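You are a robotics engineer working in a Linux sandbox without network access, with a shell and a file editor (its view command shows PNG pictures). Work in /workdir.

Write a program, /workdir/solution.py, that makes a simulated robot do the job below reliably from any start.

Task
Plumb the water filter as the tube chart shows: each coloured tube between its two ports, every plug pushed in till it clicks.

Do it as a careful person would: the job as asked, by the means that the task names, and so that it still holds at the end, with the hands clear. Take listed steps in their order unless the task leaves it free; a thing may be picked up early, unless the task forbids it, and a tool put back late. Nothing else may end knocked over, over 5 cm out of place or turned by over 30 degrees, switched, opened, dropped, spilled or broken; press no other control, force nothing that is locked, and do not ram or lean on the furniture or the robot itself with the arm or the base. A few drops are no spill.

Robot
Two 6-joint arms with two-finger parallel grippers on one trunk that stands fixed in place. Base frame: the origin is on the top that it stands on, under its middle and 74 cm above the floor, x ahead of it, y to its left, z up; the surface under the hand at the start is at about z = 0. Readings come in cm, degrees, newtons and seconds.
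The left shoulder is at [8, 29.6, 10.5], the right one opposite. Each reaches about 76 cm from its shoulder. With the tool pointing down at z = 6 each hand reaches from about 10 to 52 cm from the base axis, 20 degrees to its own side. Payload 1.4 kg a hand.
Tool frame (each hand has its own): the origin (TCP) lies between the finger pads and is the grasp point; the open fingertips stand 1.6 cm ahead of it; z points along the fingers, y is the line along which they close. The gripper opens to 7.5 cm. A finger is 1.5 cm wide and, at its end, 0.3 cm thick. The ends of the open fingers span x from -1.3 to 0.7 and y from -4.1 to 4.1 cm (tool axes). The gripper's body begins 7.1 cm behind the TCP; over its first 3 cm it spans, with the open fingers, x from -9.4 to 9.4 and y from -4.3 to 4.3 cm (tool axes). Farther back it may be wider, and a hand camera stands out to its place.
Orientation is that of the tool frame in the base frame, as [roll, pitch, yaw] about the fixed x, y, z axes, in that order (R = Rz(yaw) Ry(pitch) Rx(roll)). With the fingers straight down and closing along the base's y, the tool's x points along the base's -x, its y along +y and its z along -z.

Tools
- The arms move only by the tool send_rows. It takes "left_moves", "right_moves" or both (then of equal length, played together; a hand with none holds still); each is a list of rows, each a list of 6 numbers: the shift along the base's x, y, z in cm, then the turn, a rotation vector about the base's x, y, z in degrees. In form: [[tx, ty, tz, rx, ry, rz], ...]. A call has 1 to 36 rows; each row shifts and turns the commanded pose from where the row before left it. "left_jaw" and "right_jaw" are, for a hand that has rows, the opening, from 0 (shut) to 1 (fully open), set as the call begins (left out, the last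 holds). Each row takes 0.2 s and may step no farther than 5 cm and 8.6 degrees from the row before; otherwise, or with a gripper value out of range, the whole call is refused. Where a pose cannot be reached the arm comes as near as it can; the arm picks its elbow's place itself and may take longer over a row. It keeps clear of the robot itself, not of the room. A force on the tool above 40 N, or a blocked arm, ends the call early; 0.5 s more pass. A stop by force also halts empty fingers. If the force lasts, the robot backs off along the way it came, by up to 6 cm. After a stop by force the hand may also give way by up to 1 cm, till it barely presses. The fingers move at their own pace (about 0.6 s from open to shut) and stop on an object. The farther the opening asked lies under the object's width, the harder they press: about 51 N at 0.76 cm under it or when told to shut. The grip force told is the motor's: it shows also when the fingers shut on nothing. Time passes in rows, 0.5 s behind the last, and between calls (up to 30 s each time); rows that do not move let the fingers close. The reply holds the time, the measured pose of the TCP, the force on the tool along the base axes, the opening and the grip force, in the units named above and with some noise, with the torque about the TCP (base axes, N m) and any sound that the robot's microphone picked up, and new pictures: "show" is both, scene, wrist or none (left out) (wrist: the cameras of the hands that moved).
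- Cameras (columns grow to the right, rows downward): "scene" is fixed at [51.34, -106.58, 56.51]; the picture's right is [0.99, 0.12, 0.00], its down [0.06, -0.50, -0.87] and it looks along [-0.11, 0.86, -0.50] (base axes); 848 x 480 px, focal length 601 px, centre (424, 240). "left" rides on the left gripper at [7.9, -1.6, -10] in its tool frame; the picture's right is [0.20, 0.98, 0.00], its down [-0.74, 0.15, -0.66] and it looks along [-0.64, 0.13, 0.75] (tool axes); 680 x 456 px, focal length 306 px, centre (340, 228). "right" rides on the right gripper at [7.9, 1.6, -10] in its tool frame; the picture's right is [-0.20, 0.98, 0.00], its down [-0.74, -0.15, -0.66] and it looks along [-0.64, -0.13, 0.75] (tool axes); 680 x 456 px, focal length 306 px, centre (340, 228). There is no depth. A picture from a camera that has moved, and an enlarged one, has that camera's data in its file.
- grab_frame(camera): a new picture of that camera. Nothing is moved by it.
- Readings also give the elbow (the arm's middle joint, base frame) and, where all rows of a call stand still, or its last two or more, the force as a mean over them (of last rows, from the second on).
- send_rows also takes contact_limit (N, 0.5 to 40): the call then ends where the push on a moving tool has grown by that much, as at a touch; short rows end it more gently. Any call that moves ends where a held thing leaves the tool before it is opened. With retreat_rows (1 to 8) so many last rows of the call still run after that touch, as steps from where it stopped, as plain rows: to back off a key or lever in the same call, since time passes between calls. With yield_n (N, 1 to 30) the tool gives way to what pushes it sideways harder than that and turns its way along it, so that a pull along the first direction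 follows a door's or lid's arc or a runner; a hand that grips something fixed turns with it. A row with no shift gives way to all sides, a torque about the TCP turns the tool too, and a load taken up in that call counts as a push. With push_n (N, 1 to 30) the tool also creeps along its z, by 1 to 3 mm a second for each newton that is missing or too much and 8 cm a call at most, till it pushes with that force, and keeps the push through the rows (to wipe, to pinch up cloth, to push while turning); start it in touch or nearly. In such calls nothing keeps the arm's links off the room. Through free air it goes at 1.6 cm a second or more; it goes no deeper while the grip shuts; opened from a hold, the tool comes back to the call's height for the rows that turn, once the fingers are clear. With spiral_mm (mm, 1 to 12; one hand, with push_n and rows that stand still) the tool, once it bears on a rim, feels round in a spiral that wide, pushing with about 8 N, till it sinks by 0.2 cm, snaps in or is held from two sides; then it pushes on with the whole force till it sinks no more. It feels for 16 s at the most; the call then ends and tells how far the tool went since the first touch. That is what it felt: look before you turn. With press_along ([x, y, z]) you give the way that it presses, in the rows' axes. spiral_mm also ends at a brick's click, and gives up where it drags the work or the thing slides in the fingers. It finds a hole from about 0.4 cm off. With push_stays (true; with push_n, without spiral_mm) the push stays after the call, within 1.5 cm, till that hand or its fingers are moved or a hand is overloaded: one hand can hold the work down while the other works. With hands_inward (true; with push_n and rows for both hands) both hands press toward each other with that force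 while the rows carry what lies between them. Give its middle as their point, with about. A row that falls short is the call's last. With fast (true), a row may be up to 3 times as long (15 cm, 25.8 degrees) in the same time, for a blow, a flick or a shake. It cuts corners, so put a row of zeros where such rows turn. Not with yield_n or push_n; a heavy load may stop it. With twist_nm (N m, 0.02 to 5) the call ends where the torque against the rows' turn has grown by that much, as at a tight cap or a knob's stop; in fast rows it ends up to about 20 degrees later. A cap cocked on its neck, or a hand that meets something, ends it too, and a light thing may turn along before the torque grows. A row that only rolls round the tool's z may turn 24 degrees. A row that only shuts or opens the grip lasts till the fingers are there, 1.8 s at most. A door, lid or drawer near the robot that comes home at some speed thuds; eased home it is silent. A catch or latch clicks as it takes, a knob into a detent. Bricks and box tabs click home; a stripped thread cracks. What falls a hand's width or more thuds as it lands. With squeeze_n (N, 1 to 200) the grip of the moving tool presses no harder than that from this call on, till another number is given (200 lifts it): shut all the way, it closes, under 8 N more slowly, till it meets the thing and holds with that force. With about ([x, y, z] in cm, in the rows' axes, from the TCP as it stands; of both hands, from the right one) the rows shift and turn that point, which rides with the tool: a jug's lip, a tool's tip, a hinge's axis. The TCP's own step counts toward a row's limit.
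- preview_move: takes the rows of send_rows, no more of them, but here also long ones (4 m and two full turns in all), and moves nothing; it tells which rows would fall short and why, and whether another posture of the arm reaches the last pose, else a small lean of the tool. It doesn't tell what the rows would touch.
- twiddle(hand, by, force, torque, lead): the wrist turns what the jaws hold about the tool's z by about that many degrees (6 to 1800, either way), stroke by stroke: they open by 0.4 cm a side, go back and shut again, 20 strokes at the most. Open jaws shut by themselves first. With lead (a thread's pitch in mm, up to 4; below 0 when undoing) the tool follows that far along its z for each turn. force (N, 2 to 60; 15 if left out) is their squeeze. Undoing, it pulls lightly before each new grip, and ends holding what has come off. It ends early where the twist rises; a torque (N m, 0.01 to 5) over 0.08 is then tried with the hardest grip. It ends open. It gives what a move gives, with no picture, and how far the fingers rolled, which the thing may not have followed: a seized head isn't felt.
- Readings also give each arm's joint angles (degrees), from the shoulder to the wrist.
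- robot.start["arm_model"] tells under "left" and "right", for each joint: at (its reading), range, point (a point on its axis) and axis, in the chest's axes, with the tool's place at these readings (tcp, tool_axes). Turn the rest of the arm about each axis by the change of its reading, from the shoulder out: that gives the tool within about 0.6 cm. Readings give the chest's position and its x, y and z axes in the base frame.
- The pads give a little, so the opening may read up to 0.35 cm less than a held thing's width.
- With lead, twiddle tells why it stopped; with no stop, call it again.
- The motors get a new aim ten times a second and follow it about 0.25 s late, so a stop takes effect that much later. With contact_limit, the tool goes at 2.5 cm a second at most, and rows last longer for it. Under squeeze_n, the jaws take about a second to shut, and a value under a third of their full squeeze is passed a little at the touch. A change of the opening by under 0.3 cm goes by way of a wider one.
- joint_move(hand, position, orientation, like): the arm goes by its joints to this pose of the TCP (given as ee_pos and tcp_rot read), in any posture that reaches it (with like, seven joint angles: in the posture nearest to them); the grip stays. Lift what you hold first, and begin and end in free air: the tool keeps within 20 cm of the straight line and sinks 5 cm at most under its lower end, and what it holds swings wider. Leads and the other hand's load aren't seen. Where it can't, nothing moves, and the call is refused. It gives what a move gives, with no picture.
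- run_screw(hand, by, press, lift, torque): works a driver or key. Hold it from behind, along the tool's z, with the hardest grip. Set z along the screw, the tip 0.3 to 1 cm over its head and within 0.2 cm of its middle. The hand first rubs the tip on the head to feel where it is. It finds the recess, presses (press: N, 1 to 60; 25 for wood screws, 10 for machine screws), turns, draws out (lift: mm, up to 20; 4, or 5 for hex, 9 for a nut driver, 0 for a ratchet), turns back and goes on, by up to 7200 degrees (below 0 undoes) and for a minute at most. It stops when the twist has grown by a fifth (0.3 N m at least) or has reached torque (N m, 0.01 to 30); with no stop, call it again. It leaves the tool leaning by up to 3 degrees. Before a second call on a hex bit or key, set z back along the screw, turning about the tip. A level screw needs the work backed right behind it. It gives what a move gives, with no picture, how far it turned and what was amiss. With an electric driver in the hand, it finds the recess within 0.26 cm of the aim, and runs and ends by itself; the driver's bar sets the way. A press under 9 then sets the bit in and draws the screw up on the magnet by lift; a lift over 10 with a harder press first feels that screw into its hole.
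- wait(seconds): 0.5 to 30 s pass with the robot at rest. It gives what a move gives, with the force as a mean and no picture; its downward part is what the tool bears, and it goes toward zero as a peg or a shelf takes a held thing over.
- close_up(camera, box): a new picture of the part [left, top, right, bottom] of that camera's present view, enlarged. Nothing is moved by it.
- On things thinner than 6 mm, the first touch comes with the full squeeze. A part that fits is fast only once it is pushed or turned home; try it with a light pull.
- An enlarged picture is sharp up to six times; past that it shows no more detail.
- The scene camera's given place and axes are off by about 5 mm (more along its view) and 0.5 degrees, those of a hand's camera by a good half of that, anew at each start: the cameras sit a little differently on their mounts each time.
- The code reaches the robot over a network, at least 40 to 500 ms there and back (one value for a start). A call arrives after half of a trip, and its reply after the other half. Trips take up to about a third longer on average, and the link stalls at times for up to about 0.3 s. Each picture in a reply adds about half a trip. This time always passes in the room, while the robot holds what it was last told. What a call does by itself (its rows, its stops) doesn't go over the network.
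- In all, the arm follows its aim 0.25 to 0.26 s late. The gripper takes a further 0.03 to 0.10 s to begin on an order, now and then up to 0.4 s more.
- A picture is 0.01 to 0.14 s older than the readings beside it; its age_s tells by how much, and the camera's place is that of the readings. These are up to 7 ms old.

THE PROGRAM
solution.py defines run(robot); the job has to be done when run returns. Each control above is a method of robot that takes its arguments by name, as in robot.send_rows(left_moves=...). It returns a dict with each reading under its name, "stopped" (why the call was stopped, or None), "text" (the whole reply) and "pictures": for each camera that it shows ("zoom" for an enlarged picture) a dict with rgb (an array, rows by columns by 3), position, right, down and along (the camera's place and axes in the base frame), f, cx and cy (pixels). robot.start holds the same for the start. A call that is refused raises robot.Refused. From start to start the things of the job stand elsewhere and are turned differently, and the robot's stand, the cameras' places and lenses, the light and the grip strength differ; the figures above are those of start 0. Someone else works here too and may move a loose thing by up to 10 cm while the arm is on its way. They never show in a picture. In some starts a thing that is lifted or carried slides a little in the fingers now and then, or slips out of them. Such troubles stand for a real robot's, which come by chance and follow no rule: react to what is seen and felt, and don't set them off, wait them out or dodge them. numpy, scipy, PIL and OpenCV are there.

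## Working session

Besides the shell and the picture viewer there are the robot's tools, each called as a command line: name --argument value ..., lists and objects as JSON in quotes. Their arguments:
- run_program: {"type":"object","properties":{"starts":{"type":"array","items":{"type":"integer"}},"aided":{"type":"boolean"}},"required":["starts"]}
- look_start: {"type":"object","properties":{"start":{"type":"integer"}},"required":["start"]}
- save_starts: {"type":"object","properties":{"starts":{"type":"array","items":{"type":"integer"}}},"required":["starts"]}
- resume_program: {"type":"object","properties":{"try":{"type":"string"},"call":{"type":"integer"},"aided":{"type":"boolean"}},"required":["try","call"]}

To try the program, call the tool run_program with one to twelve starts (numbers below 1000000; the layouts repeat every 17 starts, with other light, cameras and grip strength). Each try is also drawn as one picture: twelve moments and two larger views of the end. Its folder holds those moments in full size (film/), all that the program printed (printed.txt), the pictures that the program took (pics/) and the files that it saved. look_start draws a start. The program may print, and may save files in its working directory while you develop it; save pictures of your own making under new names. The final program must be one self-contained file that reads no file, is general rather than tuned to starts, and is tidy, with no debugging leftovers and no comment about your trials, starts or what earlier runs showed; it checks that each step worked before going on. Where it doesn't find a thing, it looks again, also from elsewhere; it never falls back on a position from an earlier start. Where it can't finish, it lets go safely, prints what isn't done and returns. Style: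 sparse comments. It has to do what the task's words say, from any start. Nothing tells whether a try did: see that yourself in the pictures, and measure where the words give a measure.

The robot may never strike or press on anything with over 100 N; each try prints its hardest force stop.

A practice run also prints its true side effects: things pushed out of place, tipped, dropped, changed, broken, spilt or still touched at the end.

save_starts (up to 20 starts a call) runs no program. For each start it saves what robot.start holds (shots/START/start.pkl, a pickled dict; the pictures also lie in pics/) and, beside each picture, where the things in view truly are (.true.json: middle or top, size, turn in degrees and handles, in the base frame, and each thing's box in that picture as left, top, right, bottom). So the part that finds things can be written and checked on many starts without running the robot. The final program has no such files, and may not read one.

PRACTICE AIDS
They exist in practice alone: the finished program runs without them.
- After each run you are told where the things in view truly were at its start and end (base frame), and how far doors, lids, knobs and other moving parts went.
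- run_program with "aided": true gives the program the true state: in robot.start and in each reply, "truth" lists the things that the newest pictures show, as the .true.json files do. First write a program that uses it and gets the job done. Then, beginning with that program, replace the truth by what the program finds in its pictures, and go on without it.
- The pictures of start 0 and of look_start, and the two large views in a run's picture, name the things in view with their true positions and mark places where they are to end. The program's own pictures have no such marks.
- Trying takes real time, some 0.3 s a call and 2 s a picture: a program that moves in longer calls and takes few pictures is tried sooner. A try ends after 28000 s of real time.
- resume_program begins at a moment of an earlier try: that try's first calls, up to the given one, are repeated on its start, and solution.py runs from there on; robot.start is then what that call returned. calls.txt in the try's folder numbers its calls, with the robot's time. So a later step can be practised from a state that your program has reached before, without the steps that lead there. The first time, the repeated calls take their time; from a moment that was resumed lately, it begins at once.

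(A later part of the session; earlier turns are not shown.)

```bash
cd /workdir; cat parts/p7_job.py
```

```text
SURVEY = np.array([(-10, -15, 92, 85, 130, -95), (25, -15, 92, 85, 135, -100), (45, -5, 85, 85, 130, -95),
                   (0, -25, 105, 84, 90, 0), (-50, -15, 92, 85, 45, 100), (-20, -15, 92, 85, 50, 95),
                   (15, -15, 92, 85, 45, 100)], float)
POKES = np.stack(grid(*[np.arange(-0.7, 0.71, 0.07)] * 2), 1)  # places ahead of and beside a hole as seen


class Tube:
    def __init__(self, colour, ports):
        self.colour, self.ports, self.seated = colour, ports, []
        self.length = 6 + 0.54 * norm(PORT_XYZ[ports[0]] - PORT_XYZ[ports[1]])  # from its plugs to its bend
        self.place = None
        self.away = self.rest = None  # once a plug is seated: the other's bearing from it, and where that should be
        self.plan, self.side = None, 1
        self.misses = self.turns = self.stands = 0


class Job:
    def __init__(self, robot):
        self.arm = Arm(robot)
        self.room, self.cal = self.arm.room, self.arm.cal
        self.white, self.tubes = None, []
        self.held = None  # the plug's middle and axis in the tool's axes, and the side of the other plug
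        self.taken = None  # the tool's pose when it closed, and the plug's
        self.offsets = [np.array([-0.04, 0])]  # how far ahead of and beside their pictures the holes have been felt

    def port(self, index):
        return apply(self.cal.board, PORT_XYZ[index])

    def shots(self, tube, views):
        return [(view, tint(view, tube.colour, self.white)) for view in views]

    def survey(self):
        """Parks the left arm, and finds the filter, the chart and the tubes."""
        arm, views, chart = self.arm, [], None
        left, right = arm.posture('left'), arm.posture()
        arm.follow([left, np.r_[left[0], -15, 110, 80, 90, 0], PARKED], 'left')
        arm.follow([right, np.r_[right[0], -20, 100, 82, 90, 0]], gap=0)
        for swing in (0, 12, -12):
            for q in SURVEY + [swing, 0, 0, 0, 0, 0]:
                if arm.follow([arm.posture(), q]):
                    raise Setback('the arm was stopped while looking round')
                views.append(arm.look())
            if calibrate(self.cal, views):
                self.white = plate_colour(views, self.cal.board)
                chart = read_chart(views, self.cal.board, self.white)
            if chart:
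                break
        else:
            raise Setback('the filter and its chart could not be made out')
        self.room.chart = chart[0]
        self.tubes = [Tube(*item) for item in chart[1].items()]
        views = [table_view(view, self.room) for view in views]
        for tube in self.tubes:
            shots = self.shots(tube, views)
            plugs = lying_plugs(shots, self.cal.board[:3, 3], 54)
            if plugs:
                self.note_lying(tube, plugs, tube_trace(shots, plugs))
        self.room.span_table()
        self.tubes = plumbing_order(self.room, self.tubes)

    def note_lying(self, tube, plugs, trace=()):
        tube.place = np.mean([plug[0] for plug in plugs], 0)
        parts = [plug_rod(*plug[:2]) for plug in plugs]
        if len(trace):
            parts.append(np.c_[trace, trace, np.full(len(trace), 0.5)])
        else:
            parts += [rods([middle, middle - tube.length * axis], 0.5) for middle, axis, _ in plugs]
        self.room.tubes[tube.colour] = np.concatenate(parts)

    def look_at(self, points, slopes, distances, *more):
        arm = self.arm
        arm.travel(vantage(self.room, arm.posture(), arm.gap, np.atleast_2d(points), slopes, distances, *more))
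        view = arm.look()
        self.follow_filter(view)
        return view

    def follow_filter(self, view):
        """Keeps up with the filter, should it have been moved; tells whether this view shows where it is."""
        empty, board = np.setdiff1d(np.arange(len(PORTS)), list(self.room.plugged)).astype(int), self.cal.board
        ports, eye = self.port(empty), view.camera[:3, 3]
        due = (view.sees(ports[:, None] + np.c_[RING, np.zeros(8)]).all(1) & (angle(eye - ports, UP) < 55)).sum()
        if due < 2:
            return False
        for reach in (0.5, 1.7, None):
            guess = board if reach else (find_board(view, board) or [None])[0]
            moved, agree = (None, 0) if guess is None else match_board(view, guess, empty, reach or 0.5)
            if agree >= max(2, due / 2) or (reach == 0.5 and agree >= due / 3):
                break
        else:
            return False
        change = moved @ inverse(board)
        if norm(apply(change, ports) - ports).min() > 0.3 and agree > 1:
            self.cal.board = moved
            for tube in self.tubes:
                tube.plan = None if norm(moved[:3, 3] - board[:3, 3]) > 1.5 else tube.plan
                if tube.seated:
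                    parts, tube.rest = self.room.tubes[tube.colour], apply(change, tube.rest)
                    parts[:, :6] = apply(change, parts[:, :6].reshape(-1, 3)).reshape(-1, 6)
        return True

    def search_spots(self, tube):
        x, y = grid(np.arange(-10, 80, 18.), np.arange(-80, 40, 18.))
        spots = np.stack([x, y, np.full_like(x, 2)], 1)
        spots = spots[(self.room.overhang(spots) < 8) & (self.room.firm_distance(spots) > 0)]
        if tube.place is None:
            return spots
        return np.r_[[tube.place], spots[np.argsort(norm(spots - tube.place))]]

    def find_free(self, tube):
        """The plugs of a tube that is in no port: where it was last, or else anywhere on the table."""
        for k, spot in enumerate(self.search_spots(tube)):
            try:
                view = self.look_at(spot, (0., 15, 30), (30, 36) if k else (22, 26, 30))
                shots = self.shots(tube, [table_view(view, self.room)])
                plugs = lying_plugs(shots, spot, 20)
                if plugs and (k or len(plugs) < 2 or norm(plugs[0][0] - spot) > 7):
                    spot = plugs[0][0]
                    view = self.look_at(spot, (0., 15, 30), (22, 26, 30))
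                    shots = self.shots(tube, [table_view(view, self.room)])
                    plugs = lying_plugs(shots, spot, 16)
                if plugs and tube.misses < 2:
                    self.note_lying(tube, plugs, tube_trace(shots, plugs))
                    return plugs
                if plugs or self.room.firm_distance(spot, False) < 8:
                    raised = self.find_raised(tube, plugs[0][0] if plugs else spot * [1, 1, 0] + 4 * UP, 14, [view])
                    plugs = [next((flat for flat in plugs if norm(flat[0] - plug[0]) < 0.6), plug) for plug in raised]
                if plugs:
                    self.note_lying(tube, plugs)
                    return plugs
            except Setback:
                continue
        raise Setback('it is nowhere to be seen')

    def another_view(self, tube, spots, views, slopes, distances, wide):
        """Adds to the views of these spots one from elsewhere."""
        spots, eyes = np.atleast_2d(spots), [view.camera[:3, 3] for view in views]
        view = self.look_at(np.r_[spots + 0.8 * UP, spots - 0.8 * UP], slopes, distances, eyes, [tube.colour], wide)
        views.append(filter_view(view, self.room))

    def find_raised(self, tube, centre, reach, views=()):
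        """The loose plugs near a point, in any pose, from two views or more."""
        views, spots = [filter_view(view, self.room) for view in views], centre
        for sure in (None, 0.58, 0.5, 0.44)[len(views):]:
            self.another_view(tube, spots, views, (15., 30, 45), (26, 31, 36), False)
            if sure:
                plugs = raised_plugs(self.shots(tube, views), self.room, centre, reach)
                if plugs and plugs[0][2] > sure - 0.1 * (tube.colour == 'black'):
                    return plugs
                spots = [plug[0] for plug in plugs] or spots
        return []

    def find_hanging(self, tube):
        """The free plug of a half plugged tube: where it should rest, or else where it may have fallen."""
        (seat, away), doubtful = self.stance(tube), []
        others = [rest for rest in other_rests(self.room, seat, away, tube.length) if norm(rest - tube.rest) > 1.2]
        for rest in (tube.rest, *others):
            views, spot = [], rest
            for sure in (None, 0.48, 0.45):
                self.another_view(tube, spot, views, (30., 40, 52), (20, 24, 29), True)
                if sure:
                    spot, axis, match = hanging_plug(self.shots(tube, views), self.room, seat, away, tube.length, rest)
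                    match += 0.06 * (spot[2] < LOW and len(views) > 2)
                    if match > sure:
                        return spot, axis, match
                    if match < 0.33:
                        break
                    doubtful.append((spot, axis, match))
        if doubtful and tube.misses % 2 == 0:
            return max(doubtful, key=lambda plug: plug[2])
        for plug in self.find_raised(tube, seat, 24):
            return plug
        raise Setback('its second plug is not to be seen')

    def confirm(self, tube, plug, closing, lies):
        """Takes a last look at a plug from near by; gives its middle and axis."""
        view, (middle, axis) = self.arm.look(), plug[:2]
        steep = angle(view.camera[:3, 3] - middle, -axis) > 40
        frame = np.stack([axis, closing, np.cross(axis, closing)], 1)
        spread = [0.35 if steep else 0.05, 0.35, 0, 0, 0, 4] if lies else [0.03, 0.15, 0.15, 0, 0, 0]
        *seen, match = fit_plug(self.shots(tube, [view]), middle, axis, spread, frame, pull=0.005)
        if match[0] < 0.24 and tube.misses % 2 == 0:
            raise Setback('its plug is not where it was')
        return seen if lies and match[0] > 0.35 else (middle, axis)

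    def close_on(self, T, middle, axis, side, behind=0):
        """Shuts the fingers on a plug, or on the tube this far behind it."""
        arm = self.arm
        arm.settle(T, apply(inverse(T), middle - behind * axis), 3)
        if not 0.3 < arm.grip(0.15 * bool(behind)) < 1.6:
            raise Setback('the fingers missed its plug')
        slipped = arm.gap < 1.1 and not behind
        middle = middle + 1.7 * axis * (slipped and arm.gap < 0.8)
        self.held, self.taken = (*grip_of(arm.tool, middle, axis), side), (arm.tool, (middle, axis))
        if slipped:
            raise Setback('the fingers closed behind its plug')

    def take(self, tube, plug, theta, spin, skew, others):
        """Takes a plug of a free tube from above."""
        aimed, wide = turn(skew * UP) @ plug[1], OPEN + abs(skew) / 40
        closing, T = spun(aimed, theta, spin), grasps(plug[0], aimed, theta, spin)
        roomy = self.room.distance(plug[0] + np.array([[-0.6], [0.6]]) * wide * closing, [tube.colour]).min() > 0.8
        if not roomy or abs(closing[2]) >= 0.2:
            wide -= OPEN - NARROW
        gap, shift = finger_room(plug, closing, others, wide)
        self.arm.travel(self.cal.reading(shifted(T, shift + 5 * UP)), gap)
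        middle, axis = self.confirm(tube, plug, spun(plug[1], theta, spin), lies_flat(plug))
        aimed = turn(skew * UP) @ axis
        T = shifted(grasps(middle, aimed, theta, spin), shift - 0.5 * abs(closing[2]) * lies_flat(plug) * UP)
        self.arm.slide(drawn_back(T, aimed, -1.6 * np.sign(theta), 0))
        self.close_on(T, middle, aimed, np.sign((others[0][0] - middle) @ closing))

    def take_hanging(self, tube, plug, theta, spin, behind=0):
        T = drawn_back(grasps(plug[0] - behind * plug[1], plug[1], theta, spin), plug[1], -0.5 * bool(behind), 0)
        way = way_out(self.room, T, plug[1], AJAR)[::-1]
        self.arm.travel(self.cal.reading(way[0]), AJAR)
        self.confirm(tube, plug, T[:3, 1], False)
        self.arm.slide(*way[1:], T, contact_limit=14)
        self.close_on(T, *plug[:2], 0, behind)

    def load(self, tube):
        """The points that a carried tube fills, for poses of the tool."""
        middle, axis, side = self.held

        def points(tool):
            line = hanging_line(apply(tool, middle), tool[:, :3, :3] @ axis, side * tool[:, :3, 1], tube.length)
            return densify(line)

        return points

    def still_holds(self, least=1.05):
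        if not least < self.arm.gap < 1.6:
            raise Setback('it slipped from the fingers')

    def lift(self, tube):
        """Lifts the hand straight up, as far as it reaches."""
        poses = shifted(self.arm.tool, np.arange(max(LIFT + 1.8 - self.arm.tool[2, 3], 1))[:, None] * UP)
        self.arm.slide(poses[max(np.flatnonzero(joint_room(self.cal.reading(poses)) > 2), default=0)], step=2)
        self.room.tubes.pop(tube.colour, None)
        self.still_holds(0.3)

    def lay_down(self, tube, T):
        arm = self.arm
        arm.travel(self.cal.reading(shifted(T, LIFT * UP)), load=self.load(tube))
        self.still_holds(0.3)
        arm.slide(shifted(T, 0.6 * UP))
        arm.settle(T, tries=2)
        middle, axis, side = self.held
        middle, axis = apply(T, middle), unit(T[:3, :3] @ axis * [1, 1, 0])
        self.note_lying(tube, [(middle + k * side * U_WIDTH * T[:3, 1], axis, 1) for k in (0, 1)])
        arm.grip(2.6)
        self.held = None
        arm.slide(shifted(T, 6 * UP), step=2)

    def places(self, tube, start, anyhow):
        """Where a tube may be laid to be picked at the slant, or (with anyhow) else from straight above."""
        places = [places_to_lay(self.room, tube.colour, tube.length, tube.side, start, theta)
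                  for theta in ((SLANT, PLUMB) if anyhow else (SLANT,))]
        return [np.concatenate(values) for values in zip(*places)]

    def first_plug(self, tube):
        """Takes a plug of a free tube to its port, or else lays the tube so that this can be done."""
        plugs = self.find_free(tube)
        tube.plan = tube.plan or first_ports(self.room, tube.colour, tube.ports, tube.length)
        if not tube.plan:
            raise Setback('its ports are out of reach')
        tube.side = max(tube.plan, key=tube.plan.get)
        sides = [side for side in tube.plan if tube.plan[tube.side][0] - tube.plan[side][0] < 0.3 + 0.15 * tube.turns]
        options = pick_options(self.room, tube.colour, plugs)
        for rating, side, plug, theta, spin, skew, others in options:
            if theta == SLANT and abs(spin) < 10 and rating > -0.3 and side in sides:
                self.take(tube, plug, theta, spin, skew, others)
                self.lift(tube)
                _, port, bearing = tube.plan[side]
                self.arm.travel(self.cal.reading(self.over(self.port(port), bearing, *FIRST)), load=self.load(tube))
                self.seat(tube, port, bearing, FIRST)
                return
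        places = self.places(tube, tube.place, tube.turns % 2 == 0)
        option = turning_pick(self.room, tube.colour, options, places)
        if option is None:
            raise Setback('it lies out of reach')
        self.take(tube, *option[2:])
        self.lift(tube)
        self.put_back(tube, places)
        tube.turns, tube.misses = tube.turns + 1, 0

    def put_back(self, tube, places):
        rating, T = lay_way(self.room, tube.colour, self.held, places)
        if rating < -5:
            raise Setback('there is no place to lay it')
        self.lay_down(tube, T)
        if tube.turns > 1:
            self.room.mishaps.append(T)

    def second_plug(self, tube):
        arm, room, plug = self.arm, self.room, self.find_hanging(tube)
        (seat, away), port = self.stance(tube), np.setdiff1d(tube.ports, tube.seated)[0]
        self.note_hanging(tube, plug)
        ends = end_ease(room, self.port(port), seat, tube.colour)
        rating, theta, spin, bearing = second_grasp(room, tube.colour, seat, plug, tube.length, ends)
        low = plug[0][2] < LOW
        if low and rating + 0.5 * tube.stands < detour_rating(room, tube.colour, seat, away, tube.length, ends):
            self.raise_plug(tube, plug)
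        elif rating > -5:
            self.take_hanging(tube, plug, theta, spin)
            arm.slide(*way_up(room, arm.tool, plug), self.over(self.port(port), bearing, *SECOND))
            self.seat(tube, port, bearing, SECOND)
        else:
            raise Setback('its second plug is out of reach')

    def raise_plug(self, tube, plug):
        """Takes the tube above a plug that hangs too low, and stands the plug on a cartridge."""
        behind, anywhere = max(ON_CREST - plug[0][2], 2.4), dict.fromkeys(np.arange(-45, -24, 5.), 0 * BEARINGS)
        seat, away = self.stance(tube)
        middle = perch(self.room, seat, away)[0]
        goal = middle, leaning(seat, away, middle)
        rating, theta, spin, _ = second_grasp(self.room, tube.colour, seat, (plug[0] - behind * plug[1], plug[1]),
                                              tube.length, anywhere, setting_down(plug, goal))
        tube.stands += 1
        if rating < -5:
            raise Setback('it hangs out of reach')
        self.take_hanging(tube, plug, theta, spin, behind)
        self.stand(tube, goal)

    def stand(self, tube, goal):
        """Leaves a second plug in a pose beside the first."""
        arm, T = self.arm, self.taken[0]
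        T = setting_down((apply(T, self.held[0]), T[:3, :3] @ self.held[1]), goal) @ T
        if norm(T[:3, 3] - arm.tool[:3, 3]) > 1:
            arm.slide(shifted(arm.tool, lift_of([apply(arm.tool, self.held[0])])), shifted(T, lift_of(goal)))
            arm.settle(shifted(T, 0.9 * UP), self.tip(), 2)
            arm.slide(T)
        arm.grip(AJAR)
        self.held = None
        self.note_hanging(tube, goal)
        arm.slide(*way_out(self.room, arm.tool, goal[1], arm.gap))

    def stance(self, tube):
        """The middle of a tube's first plug, and the way from there to where the other would hang by itself."""
        return self.port(tube.seated[0]) + PLUG_FRONT * UP, self.room.across(tube.away)

    def note_hanging(self, tube, plug):
        tube.rest = plug[0]
        self.room.tubes[tube.colour] = arch_rods(self.stance(tube)[0], *plug[:2], tube.length)

    def tip(self):
        return self.held[0] + PLUG_TIP * self.held[1]

    def over(self, hole, bearing, height, back=0.0):
        """The tool's pose with the held plug upright and its tip this high over a hole."""
        T = holding((self.tip(), self.held[1]), hole + height * UP, -UP, self.room.across(bearing))
        return drawn_back(T, -UP, back, 0)

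    def depth(self):
        return PORT_TOP - apply(self.arm.tool, self.tip())[2]

    def sight_hole(self, tube, port):
        """Where the port's hole is seen from just behind it; where the tube hides it, its neighbours tell."""
        arm, before, guess = self.arm, self.port(port), None
        asides = shifted(arm.tool, np.array([[2.4], [-2.6], [3.8], [-4]]) * arm.tool[:3, 1] + 0.7 * UP)
        q = self.cal.reading(asides)
        free = (joint_room(q) > 0) & (self.room.clearances(q, arm.gap, [tube.colour]) > [0, -1]).all(1)
        for T in [None, *asides[free][:3]]:
            if T is not None:
                arm.slide(T)
            view = arm.look()
            pixels = locate_ports(view, self.port(port)[None], 0.6)[1]
            if not len(pixels) and self.follow_filter(view):
                if norm(self.port(port) - before) > 2:
                    raise Setback('its port is not where it was')
                ports = self.port(np.argsort(norm(PORT_XYZ - PORT_XYZ[port])))
                found, seen = locate_ports(view, ports, 0.6)
                if len(found):
                    guess, pixels = view.on_level(seen[0], PORT_TOP) + ports[0] - ports[found[0]], seen[found == 0]
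            if len(pixels):
                return view.on_level(pixels[0], PORT_TOP)
        return self.port(port) if guess is None else guess

    def measure_grip(self):
        """Finds out how the plug sits in the fingers; the bigger a change, the clearer it has to be."""
        self.still_holds()
        view = self.arm.close_up(apply(self.arm.tool, self.held[0]), 2.4)
        grip, match = held_plug(view, self.cal.tool(view.q), self.held)
        for guess in slid_grips(self.held) if match < 1.2 else ():
            other, rival = held_plug(view, self.cal.tool(view.q), guess)
            if rival > max(match + 0.12, 1):
                grip, match = other, rival
        if match > min(0.85 + 0.012 * angle(grip[1], self.held[1]), 1):
            self.held = (*grip, self.held[2])

    def best_bearing(self, tube, hole, bearing, hover):
        """Suits the bearing to the plug's seat in the fingers; where none suits, the plug may go in a little aslant."""
        planned = self.held[1]
        self.measure_grip()
        rated = port_ease(self.room, hole, self.held, tube.colour, hover, -1) - (wrap(BEARINGS - bearing) / 18) ** 2
        if rated.max() > -3:
            return BEARINGS[rated.argmax()]
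        if angle(self.held[1], planned) > 10:
            raise Setback('its plug is too far askew in the fingers')
        self.held = (self.tip() - PLUG_TIP * planned, planned, self.held[2])
        return bearing

    def other_plug(self, tube, rest=None):
        """Over what point the free plug is seen beside the held one; it should be at `rest`, or else hang freely."""
        view = filter_view(self.arm.look(), self.room)
        held, away = apply(self.arm.tool, self.held[0]), unit(self.held[2] * self.arm.tool[:3, 1] * [1, 1, 0])
        rest = held + BESIDE * away - sag(tube.length) * UP if rest is None else rest
        middle, _, match = hanging_plug(self.shots(tube, [view]), self.room, held, away, tube.length, rest)
        return (middle if match > 0.3 else rest) * [1, 1, 0]

    def land(self, tube, hole, bearing, shift):
        """Lowers a first plug by way of a shift from its hole, so that the other comes to stand on a cartridge."""
        arm, clear = self.arm, sag(tube.length) + 0.4
        arm.slide(self.over(hole + shift, bearing, FIRST[0]), self.over(hole + shift, bearing, clear), step=1, rest=8)
        error = (hole + shift + BESIDE * self.held[2] * self.room.across(bearing)) * [1, 1, 0] - self.other_plug(tube)
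        T = shifted(arm.tool, error * (norm(error) < 1.5))
        arm.settle(T, self.tip(), 2)
        arm.slide(shifted(T, (0.6 + self.depth()) * UP), self.over(hole, bearing, 0.7), step=0.5)

    def seat(self, tube, port, bearing, hover):
        """Feels the held plug into a port, pushes it home and lets go."""
        arm, room = self.arm, self.room
        odds = (1 + norm((POKES - np.mean(self.offsets, 0)) / [0.2, 0.17]) ** 2) ** -1.7
        for tries in range(4):
            hole = self.sight_hole(tube, port)
            bearing = self.best_bearing(tube, hole, bearing, hover)
            seat, away = hole + PLUG_FRONT * UP, self.held[2] * room.across(bearing)
            rest, shift = (seat, None) if tube.seated else rest_place(room, seat, away, tube.length)
            if shift is None:
                arm.slide(self.over(hole, bearing, hover[0]), self.over(hole, bearing, 0.7))
            else:
                self.land(tube, hole, bearing, shift)
            found = self.find_hole(hole, bearing, odds)
            if found is not None:
                may_land_again = shift is not None and tries < 2 and not arm.clicks
                if may_land_again and norm((self.other_plug(tube, rest) - rest)[:2]) > 1.4:
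                    arm.press(self.tip(), (self.over(found, bearing, 0.7), 0, 4))
                elif self.push_home(found, bearing, hole):
                    break
            arm.slide(shifted(arm.tool, (hover[0] + self.depth()) * UP), self.over(hole, bearing, *hover))
        else:
            raise Setback('its plug did not go in')
        arm.grip(AJAR)
        tube.seated.append(port)
        tube.away, tube.misses, self.held = bearing + 180 * (self.held[2] < 0), 0, None
        self.note_hanging(tube, (rest, -UP if len(tube.seated) > 1 else leaning(seat, away, rest)))
        way = way_out(room, arm.tool, -UP, arm.gap)
        room.plugged.add(port)
        arm.slide(*way)

    def find_hole(self, hole, bearing, odds):
        """Pokes round where a hole should be till the stem sinks in; gives the place, or None.

        The odds of each place of POKES fall as it is tried.
        """
        arm, tip = self.arm, self.tip()
        axes = self.room.across(bearing + np.array([90, 0]))
        spots, catch = hole + POKES @ axes, np.exp(-(norm(POKES[:, None] - POKES) / 0.2) ** 2)
        aim, arm.clicks, rim = spots[(catch @ odds).argmax()], 0, 9
        for _ in range(7):
            above, below = self.over(aim, bearing, 0.5), self.over(aim, bearing, -0.45)
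            arm.settle(above, tip, 2)
            start = shifted(above, (arm.tool[2, 3] - above[2, 3]) * UP)
            arm.press(tip, (start, 0, 0), (below, 0, 3), (below, 0, 1), (below, 8, 2))
            depth = self.depth()
            rim = min(rim, depth)
            if norm(arm.force[:2]) > 7.5:
                raise Setback('the hand bears on something beside the port')
            if depth > 2 and not arm.clicks:
                break
            if depth > min(0.7, rim + 0.5) or arm.clicks:
                odds *= 0.05 + catch[norm(spots - aim).argmin()]
                return aim
            self.still_holds()
            odds *= 1 - 0.9 * np.exp(-(norm((spots - apply(arm.tool, tip) - 0.12 * axes[0])[:, :2]) / 0.19) ** 4)
            aim = spots[(catch @ odds).argmax()]
            arm.press(tip, (shifted(above, 0.3 * UP), 0, 3), (self.over(aim, bearing, 0.7), 0, 2))
        return None

    def push_home(self, hole, bearing, seen):
        """Pushes a plug whose stem is in its hole till it clicks; tells whether it then stands a light pull."""
        arm, seated = self.arm, self.over(hole, bearing, -STEM)
        for force in (21, 26, 30):
            if not arm.clicks:
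                arm.press(self.tip(), (seated, force, 4))
        pushed = max(self.depth(), STEM + 0.3)
        for force in (4.5, 8, 12):
            arm.press(self.tip(), (seated, -force, 5))
            risen = pushed - self.depth()
            if risen > 1.5 or arm.force[2] < -2:
                break
        holds = arm.clicks > 0 and risen < 1.5
        if holds:
            offset = self.room.across(bearing + np.array([90, 0])) @ (apply(arm.tool, self.tip()) - seen)
            self.offsets.append(np.clip(offset, -0.4, 0.4))
            arm.press(self.tip(), (seated, 21, 5))  # the pull may have drawn it up a little
        arm.press(self.tip(), (seated, 0, 4))
        self.still_holds()
        return holds

    def let_go(self, tube):
        """Puts down what the hand holds and gets the hand clear."""
        arm = self.arm
        try:
            if self.held is not None and arm.gap > 0.3:
                if tube.seated:
                    self.stand(tube, self.taken[1])
                else:
                    self.lift(tube)
                    self.put_back(tube, self.places(tube, arm.tool[:3, 3], True))
                return
        except Setback:
            pass
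        if self.held is not None and not tube.seated:
            if arm.gap > 0.3:
                arm.sink()
            tube.place = arm.tool[:3, 3] * [1, 1, 0] + PLUG_RADIUS * UP
        self.held = None
        arm.grip(3.0)
        arm.back_off()

    def step(self, tube):
        doubt = False
        try:
            self.second_plug(tube) if tube.seated else self.first_plug(tube)
        except Setback as setback:
            print(f'{tube.colour} tube: {setback}')
            tube.misses += 1
            self.room.mishaps.append(self.arm.tool)
            self.let_go(tube)
            tube.plan, doubt = None, tube.misses % 2 == 0 or 'port' in str(setback)
        if doubt or self.arm.popped:
            self.inspect()

    def inspect(self):
        """Looks over the filter, and takes ports that are empty off the list of those done."""
        self.arm.popped = False
        for spot in apply(self.cal.board, [(0, y, PORT_TOP + 1) for y in (10, -10)]):
            try:
                view = self.look_at(spot, (0., 15, 30, 45), (30, 36, 42), (), COLOURS, True)
            except Setback:
                continue
            empty = set(locate_ports(view, self.port(np.arange(len(PORTS))), 0.3)[0])
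            self.room.plugged -= empty
            for tube in self.tubes:
                if set(tube.seated) & empty:
                    print(f'{tube.colour} tube: a plug has come out')
                    tube.place, tube.seated = self.stance(tube)[0], [port for port in tube.seated if port not in empty]
                    if tube.seated:
                        tube.away = azimuth(PORT_XYZ[sum(tube.ports) - tube.seated[0]] - PORT_XYZ[tube.seated[0]])
                        tube.rest = rest_place(self.room, *self.stance(tube), tube.length)[0]

    def plumb(self):
        for _ in range(2):
            for tube in self.tubes:
                tube.misses, steps = 0, 0
                while len(tube.seated) < 2 and tube.misses < 6 and steps < 14:
                    self.step(tube)
                    steps += 1
            self.inspect()
            if all(len(tube.seated) == 2 for tube in self.tubes):
                return


def run(robot):
    job = Job(robot)
    try:
        job.survey()
        job.plumb()
    except (Setback, robot.Refused) as setback:
        print(f'Stopped: {setback}')
    missing = [f'the {tube.colour} tube is not in {PORT_NAMES[port]}'
               for tube in job.tubes for port in tube.ports if port not in tube.seated]
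    if job.tubes and not missing:
        print('All tubes are plugged in.')
    else:
        print('Not done:', '; '.join(missing) or 'no tube is plugged in')
```

```bash
cd /workdir; cat parts/p3_room.py parts/p4_arm.py
```

```text
def finger_spheres(gap):
    """Spheres (x, y, z, radius, margin) that fill the two fingers, in the tool's axes."""
    spots = [(0.15, 1.25, 0.35), (0.35, 0.4, 0.4), (-0.8, 0.45, 0.4), (0.25, -0.7, 0.5), (-1.3, -0.7, 0.5)]
    spots += [(x, -2.0, 0.7) for x in (0.05, -1.1, -2.1)] + [(x, -3.7, 1.0) for x in (-0.2, -1.8, -3.4)]
    spots += [(x, -5.8, 1.3) for x in (-0.5, -2.5, -4.4, -6.2, -8.0)]
    return np.array([(x, side * (gap / 2 + r - 0.1), z, r, 0.4 * r - 0.14) for x, z, r in spots for side in (-1, 1)])


HAND = np.array([(x, y, -8.4, 1.6, 0.4) for x in (-0.6, -3.1, -5.5, -7.9) for y in (-3, -1, 1, 3)]
                + [(-8.8, y, -7.7, 0.7, 0.4) for y in np.linspace(-3.8, 3.8, 7)]
                + [(-8.6, y, -5.3, 0.7, 0.4) for y in np.linspace(-3, 3, 6)]
                + [(-4.4, 0, z, 3.2, 0.5) for z in (-11, -13.8, -16.6)]
                + [(x, 0.8, -12, 0.7, 0.2) for x in (0.5, 2, 3.5, 5, 6.5)] + [(8.6, 1.6, -11, 1.7, 0.2)])
MARKS = np.array([(0, 0, 1), (8.6, 1.6, -11), (-9, 0, -6)])  # the fingertips, the camera and the heel


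def body_spheres(hand, q, tool, gap):
    """Centres, radii and margins of spheres that fill the hand and the arm."""
    (shoulder, elbow, root, wrist, centre, outward), _ = links(hand, q)
    fixed = np.concatenate([finger_spheres(gap), HAND])
    arm = [centre - 6.4 * outward, centre - 3.2 * outward, (wrist + centre) / 2 - 4 * outward, elbow, root]
    arm += [wrist + k * (root - wrist) for k in (0, 0.2, 0.4, 0.6, 0.8)]
    arm += [elbow + k * (shoulder - elbow) for k in (0.2, 0.4)]
    return (np.concatenate([apply(tool, fixed[:, :3]), np.stack(arm, -2)], -2),
            np.r_[fixed[:, 3], [3.3] * len(arm)], np.r_[fixed[:, 4], [0.8] * len(arm)])


def own_room(q, centres, radii):
    """How far the right hand keeps from its own upper arm and foot, and the wrist from the first joint's axis."""
    shoulder, elbow, _, _, wrist, _ = links('right', q)[0]
    hand, upper = centres[:, :-9], (elbow - shoulder)[:, None]
    t = np.clip(((hand - shoulder[:, None]) * upper).sum(-1) / UPPER ** 2, 0, 1)
    room = np.minimum(norm(hand - shoulder[:, None] - t[..., None] * upper) - 3.5,
                      np.maximum(norm(hand[..., :2] - SHOULDER['right'][:2]) - 5.5, hand[..., 2] - 14)) - radii[:-9]
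    return np.minimum(room.min(1), ((wrist - shoulder) * heading(q[:, 0])).sum(1) - 2)


def rod_distance(points, parts):
    """Each point's distance from the nearest rod."""
    points, parts = np.asarray(points, np.float32), np.asarray(parts, np.float32)
    a, d = parts[:, :3], parts[:, 3:6] - parts[:, :3]
    length = np.maximum((d * d).sum(1), 1e-6)
    along = points @ d.T - (a * d).sum(1)
    t = np.clip(along / length, 0, 1)
    square = (points * points).sum(1)[:, None] - 2 * points @ a.T + (a * a).sum(1) + t * (t * length - 2 * along)
    return (np.sqrt(np.maximum(square, 0)) - parts[:, 6]).min(1)


def cylinder_distance(radial, axial):
    return np.hypot(np.maximum(radial, 0), np.maximum(axial, 0)) + np.minimum(np.maximum(radial, axial), 0)


def rods(line, radius):
    """A polyline as rows of (start, end, radius)."""
    line = np.asarray(line, float)
    return np.c_[line[:-1], line[1:], np.broadcast_to(radius, len(line) - 1)]


class Room:
    """What the right arm has to keep clear of."""

    def __init__(self, cal, parked):
        self.cal, self.chart = cal, None
        centres, radii, _ = body_spheres('left', parked, forward('left', parked), 0)
        keep = radii > 1.5
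        self.robot = np.concatenate([
            np.c_[centres, centres, radii + 1][keep][12:], rods([(0, 0, 0), (0, 0, 4)], 9),
            rods([(0, 0, 8), (-18, 0, 70)], 6.5), rods([(6, 30, 0), (6, 30, 22)], 6),
            *[rods([(x, y - 8.5, -1), (x, y + 8.5, -1)], 2.6) for x in (4, 7.5) for y in (-30, 30)]])
        self.tubes, self.plugged, self.table = {}, set(), None
        self.mishaps = []  # poses of the tool at which something went wrong

    def across(self, bearing):
        """Directions that are given from the filter's x."""
        return heading(bearing + azimuth(self.cal.board[:3, 0]))

    def filter_rods(self):
        board = self.cal.board
        parts = [rods(apply(board, [(x, y, 0), (x, y, PORT_TOP - 1.1)]), 1.15) for x, y in PORTS.values()]
        parts += [rods(apply(board, [(x, y, CARTRIDGE_HEIGHT) for x in (-4.9, 4.9)]), 2.4) for y in CARTRIDGES]
        parts += [rods(apply(board, PORT_XYZ[k] + [[0, 0, 0], [0, 0, 2.2]]), 0.85) for k in self.plugged]
        return np.concatenate(parts)

    def span_table(self):
        """Takes the table to reach at least as far as the things that stand and lie on it."""
        corners = [apply(self.cal.board, np.stack(grid([-12.5, 12.5], [-20.5, 20.5], [0]), 1)),
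                   apply(self.chart, np.stack(grid([0, 10], [-CHART_HALF, CHART_HALF], [0]), 1)),
                   [(2, -40, 0), (2, 40, 0), (-4, 0, 0)], *[v[:, :3] for v in self.tubes.values()]]
        self.table = ConvexHull(np.concatenate(corners)[:, :2]).equations

    def overhang(self, points):
        return (points[..., :2] @ self.table[:, :2].T + self.table[:, 2]).max(-1)

    def firm_distance(self, points, table=True):
        """How far each point is from the nearest firm thing."""
        flat = points.reshape(-1, 3)
        local = apply(inverse(self.cal.board), flat)
        x, y, z = local.T
        ports = np.hypot(x[:, None] - PORT_XYZ[:, 0], y[:, None] - PORT_XYZ[:, 1])
        crest = np.hypot(abs(y[:, None] - CARTRIDGES).min(1), z - CARTRIDGE_HEIGHT)
        plugs = ports[:, list(self.plugged)].min(1, initial=99)
        out = np.min([rod_distance(flat, self.robot), (abs(local) - BOARD_HALF).max(1), z + 99 * (not table),
                      cylinder_distance(crest - CARTRIDGE_RADIUS, abs(x) - CARTRIDGE_HALF),
                      cylinder_distance(ports.min(1) - PORT_RADIUS, z - PORT_TOP),
                      cylinder_distance(plugs - PLUG_RADIUS, z - PORT_TOP - 3)], 0)
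        if self.chart is not None:
            x, y, z = apply(inverse(self.chart), flat).T
            lean = np.radians(CHART_LEAN)
            face = z * np.sin(lean) - x * np.cos(lean)
            top = z - CHART_HEIGHT * np.cos(lean)
            out = np.minimum(out, np.maximum(np.maximum(face, top), abs(y) - CHART_HALF) - 0.5)
            out = np.minimum(out, 14 - x)
        return out.reshape(points.shape[:-1])

    def tube_distance(self, points, ignore=()):
        parts = [v for name, v in self.tubes.items() if name not in ignore]
        if not parts:
            return np.full(points.shape[:-1], 99.0)
        return rod_distance(points.reshape(-1, 3), np.concatenate(parts)).reshape(points.shape[:-1])

    def distance(self, points, ignore=()):
        """How far each point is from all that stands or lies on the table."""
        return np.minimum(self.firm_distance(points, False), self.tube_distance(points, ignore))

    def clearances(self, q, gap, ignore=(), load=None):
        """The least room, beyond the margins, to firm things and to tubes in each of the postures q."""
        q = np.atleast_2d(q)
        out = np.full((len(q), 2), -9.0)
        valid = np.isfinite(q).all(1)
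        for part in np.array_split(np.flatnonzero(valid), 1 + valid.sum() // 20) if valid.any() else ():
            tool = self.cal.tool(q[part])
            centres, radii, margins = body_spheres('right', q[part], tool, gap)
            out[part, 0] = np.minimum((self.firm_distance(centres) - radii - margins).min(1),
                                      own_room(q[part], centres, radii))
            out[part, 1] = (self.tube_distance(centres, ignore) - radii - margins).min(1)
            if load is not None:
                out[part, 1] = np.minimum(out[part, 1], self.distance(load(tool), ignore).min(1) - 1)
        return out

    def clearance(self, q, gap, ignore=(), load=None):
        return self.clearances(q, gap, ignore, load).min(1)

    def waypoints(self, ends, count, height):
        """Postures over the two ends of a way, and others scattered between and above them."""
        up, back = grid([5., 11, 18], [0., 7])
        tools = self.cal.tool(ends)[:, None]
        raised = self.cal.reading(shifted(tools, up[:, None] * UP - back[:, None] * tools[..., :3, 2] * [1, 1, 0]))
        rng = np.random.default_rng(count)
        mix = np.clip(rng.choice([0, 0.5, 1], (count, 1)) + rng.normal(0, 0.25, (count, 6)), 0, 1)
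        scatter = rng.normal([0, -14, -8, 0, 0, 0], [12, 15, 15, 15, 15, 15], (count, 6))
        scatter *= rng.uniform(0.6, 1.5, (count, 1))
        scatter += height * rng.uniform([0, 0, 0, 0, 0, -1], 1, (count, 6)) * [0, -15, -50, 40, 0, 60]
        nodes = np.r_[raised.reshape(-1, 6), ends[0] + mix * (ends[1] - ends[0]) + scatter]
        return np.clip(nodes[np.isfinite(nodes).all(1)], Q_LOW + 5, Q_HIGH - 5)

    def route(self, start, goal, gap, load=None):
        """Postures from start to goal, joined by free straight lines in the joints; or None.

        Where there is no other way, a tube may be brushed near the two ends.
        """
        ends = np.array([start, goal])
        least, places = self.clearance(ends, gap, (), load) - 0.3, apply(self.cal.tool(ends), MARKS)

        def free(q):
            away = norm(apply(self.cal.tool(q), MARKS)[:, None] - places).max(2)
            firm, soft = self.clearances(q, gap, (), load).T
            wanted = np.minimum(margin, (least + 0.1 * margin * np.maximum(away - 3, 0)).min(1))
            return np.minimum(firm, soft + brush * (away.min(1) < 22)) >= wanted

        def obstacle(a, b):
            line = joint_line(a, b, 2.5)
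            for q in (line[k::4] for k in (2, 0, 1, 3) if k < len(line)):
                blocked = q[~free(q)]
                if len(blocked):
                    return blocked[len(blocked) // 2]
            return None

        for margin, count, height, brush in ((2, 140, 0, 0), (1.6, 200, 0.8, 0), (1, 300, 0.3, 1.5), (0.8, 360, 1, 4)):
            if obstacle(start, goal) is None:
                return ends
            nodes = self.waypoints(ends, count, height)
            way = shortest_way(np.r_[ends, nodes[free(nodes)]], obstacle, count)
            if way is not None:
                return way
        return None


def shortest_way(nodes, obstacle, tries):
    """From the first posture to the second by way of the others.

    Only the steps that are wanted get tested; those that pass near an obstacle met before are put off.
    """
    weights, tested = np.array([1.3, 1.5, 1.5, 1, 1, 1]), set()
    steps = (nodes - nodes[:, None]) * weights
    cost, square = norm(steps) + 12, (steps ** 2).sum(2) + 1e-9
    for _ in range(tries):
        length, before = dijkstra(cost, indices=1, return_predecessors=True)
        if np.isinf(length[0]):
            break
        way = [0]
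        while way[-1] != 1:
            way.append(before[way[-1]])
        for a, b in zip(way, way[1:]):
            q = None if (a, b) in tested else obstacle(nodes[a], nodes[b])
            if q is not None:
                toward = (q - nodes) * weights
                along = np.einsum('abk,ak->ab', steps, toward)
                t = np.clip(along / square, 0, 1)
                miss = (toward ** 2).sum(1)[:, None] + t * (t * square - 2 * along)
                cost += 20 * np.exp(-miss / 25 ** 2)
                cost[a, b] = cost[b, a] = np.inf
                break
            tested.add((a, b))
        else:
            return nodes[way]
    return None


def joint_line(a, b, step):
    return np.linspace(a, b, 2 + int(abs(b - a).max() / step))


class Setback(Exception):
    """A step didn't work out."""


class Arm:
    """Moves the right arm by true poses and takes its pictures."""

    def __init__(self, robot):
        self.robot, self.state = robot, robot.start
        self.cal = Calibration('right', inverse(reading_pose(self.state, 'right'))
                               @ camera_pose(self.state['pictures']['right']))
        self.room = Room(self.cal, PARKED)
        self.clicks, self.popped, self.aim = 0, False, None

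    def posture(self, hand='right'):
        return joints(hand, reading_pose(self.state, hand))

    @property
    def tool(self):
        return self.cal.tool(self.posture())

    @property
    def gap(self):
        return self.state['right_grip_width']

    @property
    def force(self):
        return self.state.get('right_mean force', self.state['right_wrist_force'])

    def send(self, poses, hand='right', start=None, rest=2, gap=None, **options):
        """Goes through these poses, given as they would be read; tells whether it was stopped."""
        poses = [reading_pose(self.state, hand) if start is None else start, *poses]
        if not np.isfinite(poses).all():
            raise Setback('a pose is out of reach')
        rows = []
        for a, b in zip(poses, poses[1:]):
            step = np.r_[b[:3, 3] - a[:3, 3], turn_vector(b[:3, :3] @ a[:3, :3].T)]
            parts = 1 + int(max(norm(step[:3]) / 4.9, norm(step[3:]) / 8.5))
            rows += [(step / parts).tolist()] * parts
        rows += [[0.0] * 6] * rest
        if gap is not None:
            options[hand + '_jaw'] = gap / JAW
        for k in range(0, len(rows), 36):
            try:
                self.state = self.robot.send_rows(**{hand + '_moves': rows[k:k + 36]}, **options)
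            except self.robot.Refused as refusal:
                raise Setback(f'a move was refused: {refusal}') from refusal
            heard = ' '.join(line for line in self.state['text'].splitlines() if line.startswith('heard'))
            self.clicks += 'snap' in heard
            self.popped |= 'pop' in heard
            if self.state['stopped'] or 'out of reach' in self.state['text']:
                break
        return bool(self.state['stopped'])

    def follow(self, postures, hand='right', **options):
        poses = []
        for a, b in zip(postures, postures[1:]):
            T = forward(hand, np.linspace(a, b, 21))
            length = 20 * max(norm(np.diff(T[:, :3, 3], axis=0)).max() / 4.6,
                              norm(turn_vector(T[1:, :3, :3] @ np.swapaxes(T[:-1, :3, :3], 1, 2))).max() / 8.0)
            n = int(length) + 4
            speed = np.minimum(np.minimum(np.arange(1, n + 1), np.arange(n, 0, -1)), 3)
            poses.append(forward(hand, a + (np.cumsum(speed) / speed.sum())[:, None] * (b - a)))
        return self.send(np.concatenate(poses), hand, **options)

    def travel(self, goal, gap=None, load=None):
        """Goes to a posture on a free way."""
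        if not np.isfinite(goal).all():
            raise Setback('a pose is out of reach')
        width = self.gap if gap is None else max(gap, self.gap)
        for _ in range(2):
            way = self.room.route(self.posture(), goal, width, load)
            if way is None:
                raise Setback('no free way')
            if self.follow(way, gap=gap):
                raise Setback('the arm was stopped on its way')
            if norm(apply(self.tool, MARKS) - apply(self.cal.tool(goal), MARKS)).max() < 4:
                return
        raise Setback('the arm fell short')

    def slide(self, *goals, step=1.5, **options):
        """Goes straight through true poses."""
        lines = [pose_line(a, b, step)[1:] for a, b in zip((self.tool, *goals), goals)]
        q = self.cal.reading(np.concatenate(lines))
        if joint_room(q).min() < -4:
            raise Setback('a pose is out of reach')
        if self.send(forward('right', q), **options):
            raise Setback('the hand was stopped')

    def settle(self, goal, point=(0, 0, 0), tries=4):
        """Works off what the soft joints leave over at a point of the tool."""
        for _ in range(tries):
            if norm((apply(self.tool, point) - apply(goal, point)) * [1, 1, 0.5]) < 0.1 or self.force[2] > 6:
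                break
            self.slide(goal)

    def press(self, point, *stages):
        """Goes through stages (pose, downward push, rows), bearing with a point of the tool on a firm thing.

        The force comes from the joints' springs. Each call goes on from the aim of the one before;
        a first stage of no rows sets that aim.
        """
        aims = [self.aim]
        for T, force, rows in stages:
            aim = sprung(self.cal.reading(T), point, np.array([0, 0, force, 0, 0, 0]))
            aims = aims + list(np.linspace(aims[-1], aim, rows + 1)[1:]) if rows else [aim]
        self.aim, aims = aims[-1], forward('right', np.array(aims))
        if self.send(aims[1:], start=aims[0]):
            raise Setback('the hand was stopped at a port')
        if 'out of reach' in self.state['text']:
            wrench = np.r_[self.force, 100 * np.array(self.state['right_torque'])]
            self.aim = sprung(self.posture(), np.zeros(3), wrench)

    def sink(self):
        """Lowers the hand straight down as far as it has room."""
        poses = shifted(self.tool, -np.arange(1, self.tool[2, 3])[:, None] * UP)
        q = self.cal.reading(poses)
        free = np.cumprod((self.room.clearance(q, self.gap) > 0.3) & (joint_room(q) > 0)).sum()
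        if free:
            self.send(forward('right', q[1:free:2]), contact_limit=8)

    def back_off(self):
        """Takes a short step to where the hand has room."""
        here = self.tool
        steps = np.array([back * here[:3, k] + up * UP for k in (0, 2) for back in (0, -3, -6) for up in (0, 3, 6)]
                         + [back * unit(here[:3, 2] * [1, 1, 0]) + up * UP for back in (-4, -8) for up in (1, 4)])
        q = self.cal.reading(shifted(here, np.linspace(0.25, 1, 4)[:, None] * steps[:, None]))
        room = self.room.clearance(q.reshape(-1, 6), self.gap).reshape(-1, 4)
        rating = np.minimum(room[:, -1], 2) + np.minimum(room, 0).mean(1) - 0.05 * norm(steps)
        best = np.where(joint_room(q).min(1) > -2, rating, -99).argmax()
        if best:
            self.send(forward('right', q[best]))

    def grip(self, gap, **options):
        self.send([], rest=3, gap=gap, **options)
        return self.gap

    def view(self, picture):
        q = joints('right', camera_pose(picture) @ inverse(self.cal.given_mount))
        view = View(picture, self.cal.tool(q) @ self.cal.mount, q, self.gap)
        hide_fingers(view, self.cal.tool(q))
        return view

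    def look(self):
        return self.view(self.robot.grab_frame(camera='right')['pictures']['right'])

    def close_up(self, point, half):
        """An enlarged picture of what lies within `half` of a point."""
        lens = self.robot.start['pictures']['right']
        view = View(lens, self.tool @ self.cal.mount)
        rows = np.clip(half * view.f / norm(point - view.camera[:3, 3]), view.size[1] / 12, view.size[1] / 2)
        reach = rows * view.size / view.size[1]
        middle = np.clip(view.project(point), reach, view.size - reach)
        box = [int(round(k)) for k in np.r_[middle - reach, middle + reach]]
        return self.view(self.robot.close_up(camera='right', box=box)['pictures']['zoom'])


def pose_line(a, b, step):
    shift, twist = b[:3, 3] - a[:3, 3], turn_vector(b[:3, :3] @ a[:3, :3].T)
    t = np.linspace(0, 1, 2 + int(max(norm(shift), norm(twist) / 3) / step))[:, None]
    return pose(turn(t * twist) @ a[:3, :3], a[:3, 3] + t * shift)


def hide_fingers(view, tool):
    half = view.gap / 2
    edge = [(0.55, 1.6, 0.25), (-0.3, 1.6, 0.25), (-1.3, 0.5, 0.45), (0.75, 0, 0.55)]
    root = [(0.75, -1.5, 1.1), (-2.3, -1.5, 1.1)]
    base = [(0.75, -5, 2.7), (0.75, -6.2, 2.8), (-9.2, -4.8, 2.7), (-9.2, -6.2, 2.8)]
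    for side in (-1, 1):
        for outline in (edge + root, root + base):
            view.hide(apply(tool, [(x, side * (half + t * k), z) for x, z, t in outline for k in (0, 1)]), view.f / 200)
    wide = max(4.5, half + 2.9)
    view.hide(apply(tool, np.stack(grid([0.9, -9.2], [-wide, wide], [-6.0, -9.5]), 1)), view.f / 100)
```

```bash
cd /workdir/dev; export OMP_NUM_THREADS=1 OPENBLAS_NUM_THREADS=1; cat g8.py; nproc; time python3 g8.py > /tmp/g8_before.txt 2>&1; cat /tmp/g8_before.txt | cut -c1-200
```

```text
from g3 import *
import time
for s in (list(map(int,sys.argv[1:])) or sorted(W)):
    room,L=world(s); cal=room.cal; out=''; tot=0; ts=[Tube(c,np.array(ports)) for c,ports in CH.items()]
    t0=time.process_time(); ts=plumbing_order(room,ts); t0=time.process_time()-t0
    for t in ts:
        c,ports=t.colour,list(t.ports); ln=t.length; plan=first_ports(room,c,np.array(ports),ln)
        if not plan: out+=' | %s NONE'%c[:3]
        else:
            side=max(plan,key=plan.get); r,p,b=plan[side]; tot+=r
            seat=apply(cal.board,PORT_XYZ[p])+PLUG_FRONT*UP; away=side*room.across(b); rest,shift=rest_place(room,seat,away,ln)
            ends=end_ease(room,apply(cal.board,PORT_XYZ[sum(ports)-p]),seat,c); g=second_grasp(room,c,seat,(rest,leaning(seat,away,rest)),ln,ends)
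            out+=' | %s %.1f p%d b%d %s %.1f %d b%d'%(c[:3],r,p,wrap(b),'L(K%.1f)'%detour_rating(room,c,seat,away,ln,ends) if shift is None else 'C%.1f'%norm(shift),g[0],g[1],wrap(g[3]))
        a,b=apply(room.cal.board,PORT_XYZ[ports])+1.15*UP; room.tubes[c]=arch_rods(a,b,-UP,ln); room.plugged|=set(ports)
    print(s,'%.0fs'%t0,'%.1f'%tot,out,flush=True)
1
0 13s 13.2  | blu 2.4 p6 b-80 L(K0.9) 1.6 -40 b-90 | bla 2.7 p4 b150 C0.2 1.8 -45 b160 | gre 2.8 p8 b170 C0.5 1.8 -40 b160 | yel 2.1 p9 b-180 C0.1 1.1 -30 b170 | ora 1.1 p10 b-170 C0.5 0.3 -20 b-180 |
1 8s 16.5  | red 2.8 p11 b0 C0.1 2.0 -35 b-110 | ora 3.1 p1 b0 C0.1 2.1 -40 b-10 | yel 3.0 p2 b-10 C0.5 2.1 -40 b-20 | gre 2.8 p8 b-30 C1.6 2.0 -45 b-30 | bla 2.8 p4 b-40 C0.5 2.1 -45 b-40 | blu 2.1 p
2 15s 15.5  | red 3.0 p11 b0 C0.1 2.0 -35 b-110 | ora 3.1 p1 b0 C0.1 2.1 -40 b-10 | yel 2.7 p2 b-10 C0.5 2.0 -40 b-20 | gre 2.4 p8 b-30 C1.6 1.6 -45 b-30 | bla 2.2 p7 b-40 L(K-1.2) 1.2 -45 b-40 | blu 
3 10s 15.6  | bla 2.5 p4 b160 C0.6 1.6 -45 b-60 | blu 2.6 p5 b-70 L(K-3.0) 1.6 -40 b-70 | gre 3.0 p8 b-180 C0.1 2.1 -40 b170 | yel 3.0 p9 b-170 C0.5 2.1 -45 b-160 | ora 2.8 p10 b-170 C0.5 2.1 -40 b-15
5 17s 16.8  | red 3.0 p11 b0 C0.1 2.0 -35 b-120 | ora 3.1 p1 b0 C0.1 2.1 -40 b-10 | yel 2.8 p2 b-10 C0.5 2.1 -40 b-20 | gre 2.8 p8 b-30 C1.6 1.9 -45 b-30 | bla 2.6 p4 b-40 C0.5 2.0 -45 b-40 | blu 2.4 
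6 6s 13.3  | bla 0.7 p4 b170 C1.1 -0.2 -40 b-70 | blu 2.3 p5 b-70 L(K-3.0) 1.4 -40 b-70 | gre 2.6 p8 b-180 C0.1 2.1 -40 b170 | yel 2.5 p9 b-170 C0.5 2.1 -45 b-170 | ora 2.7 p10 b-170 C0.5 2.1 -45 b-16
9 12s 16.9  | blu 2.8 p6 b160 L(K-3.0) 1.8 -40 b-80 | bla 2.6 p4 b160 C0.6 1.5 -45 b160 | gre 3.1 p8 b170 C0.5 2.1 -40 b170 | yel 3.1 p9 b-180 C0.1 2.1 -45 b-170 | ora 2.9 p10 b-170 C0.5 2.0 -45 b-150
10 14s 16.8  | red 3.0 p11 b-10 C0.5 2.0 -35 b-130 | ora 3.1 p1 b-10 C0.5 2.1 -40 b-10 | yel 2.7 p9 b-20 C1.0 2.1 -45 b-30 | gre 2.7 p8 b-40 C2.1 2.0 -45 b-40 | bla 2.7 p4 b-60 C1.6 2.0 -45 b-50 | blu
11 9s 16.1  | blu 2.8 p6 b160 L(K-3.0) 1.8 -40 b-70 | bla 2.3 p4 b160 C0.6 1.4 -45 b170 | gre 3.0 p8 b-180 C0.1 2.1 -40 b170 | yel 3.0 p9 b-170 C0.5 2.1 -45 b-170 | ora 2.9 p10 b-170 C0.5 2.1 -40 b-15
12 12s 16.8  | red 2.9 p11 b-10 C0.5 2.0 -35 b-120 | ora 3.1 p1 b-10 C0.5 2.1 -40 b-10 | yel 2.7 p9 b-20 C1.0 1.9 -45 b-20 | gre 2.8 p8 b-30 C1.6 2.1 -45 b-40 | bla 2.7 p4 b-50 C1.1 2.1 -45 b-40 | blu
13 5s 14.4  | bla 1.8 p4 b170 C1.1 0.8 -45 b-60 | blu 2.5 p6 b-70 L(K0.4) 1.6 -40 b-70 | gre 2.7 p8 b-180 C0.1 2.0 -40 b-180 | yel 2.7 p9 b-170 C0.5 2.1 -45 b-170 | ora 2.4 p10 b-170 C0.5 2.1 -40 b-16
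real	3m30.475s
user	3m13.243s
sys	0m15.709s
```

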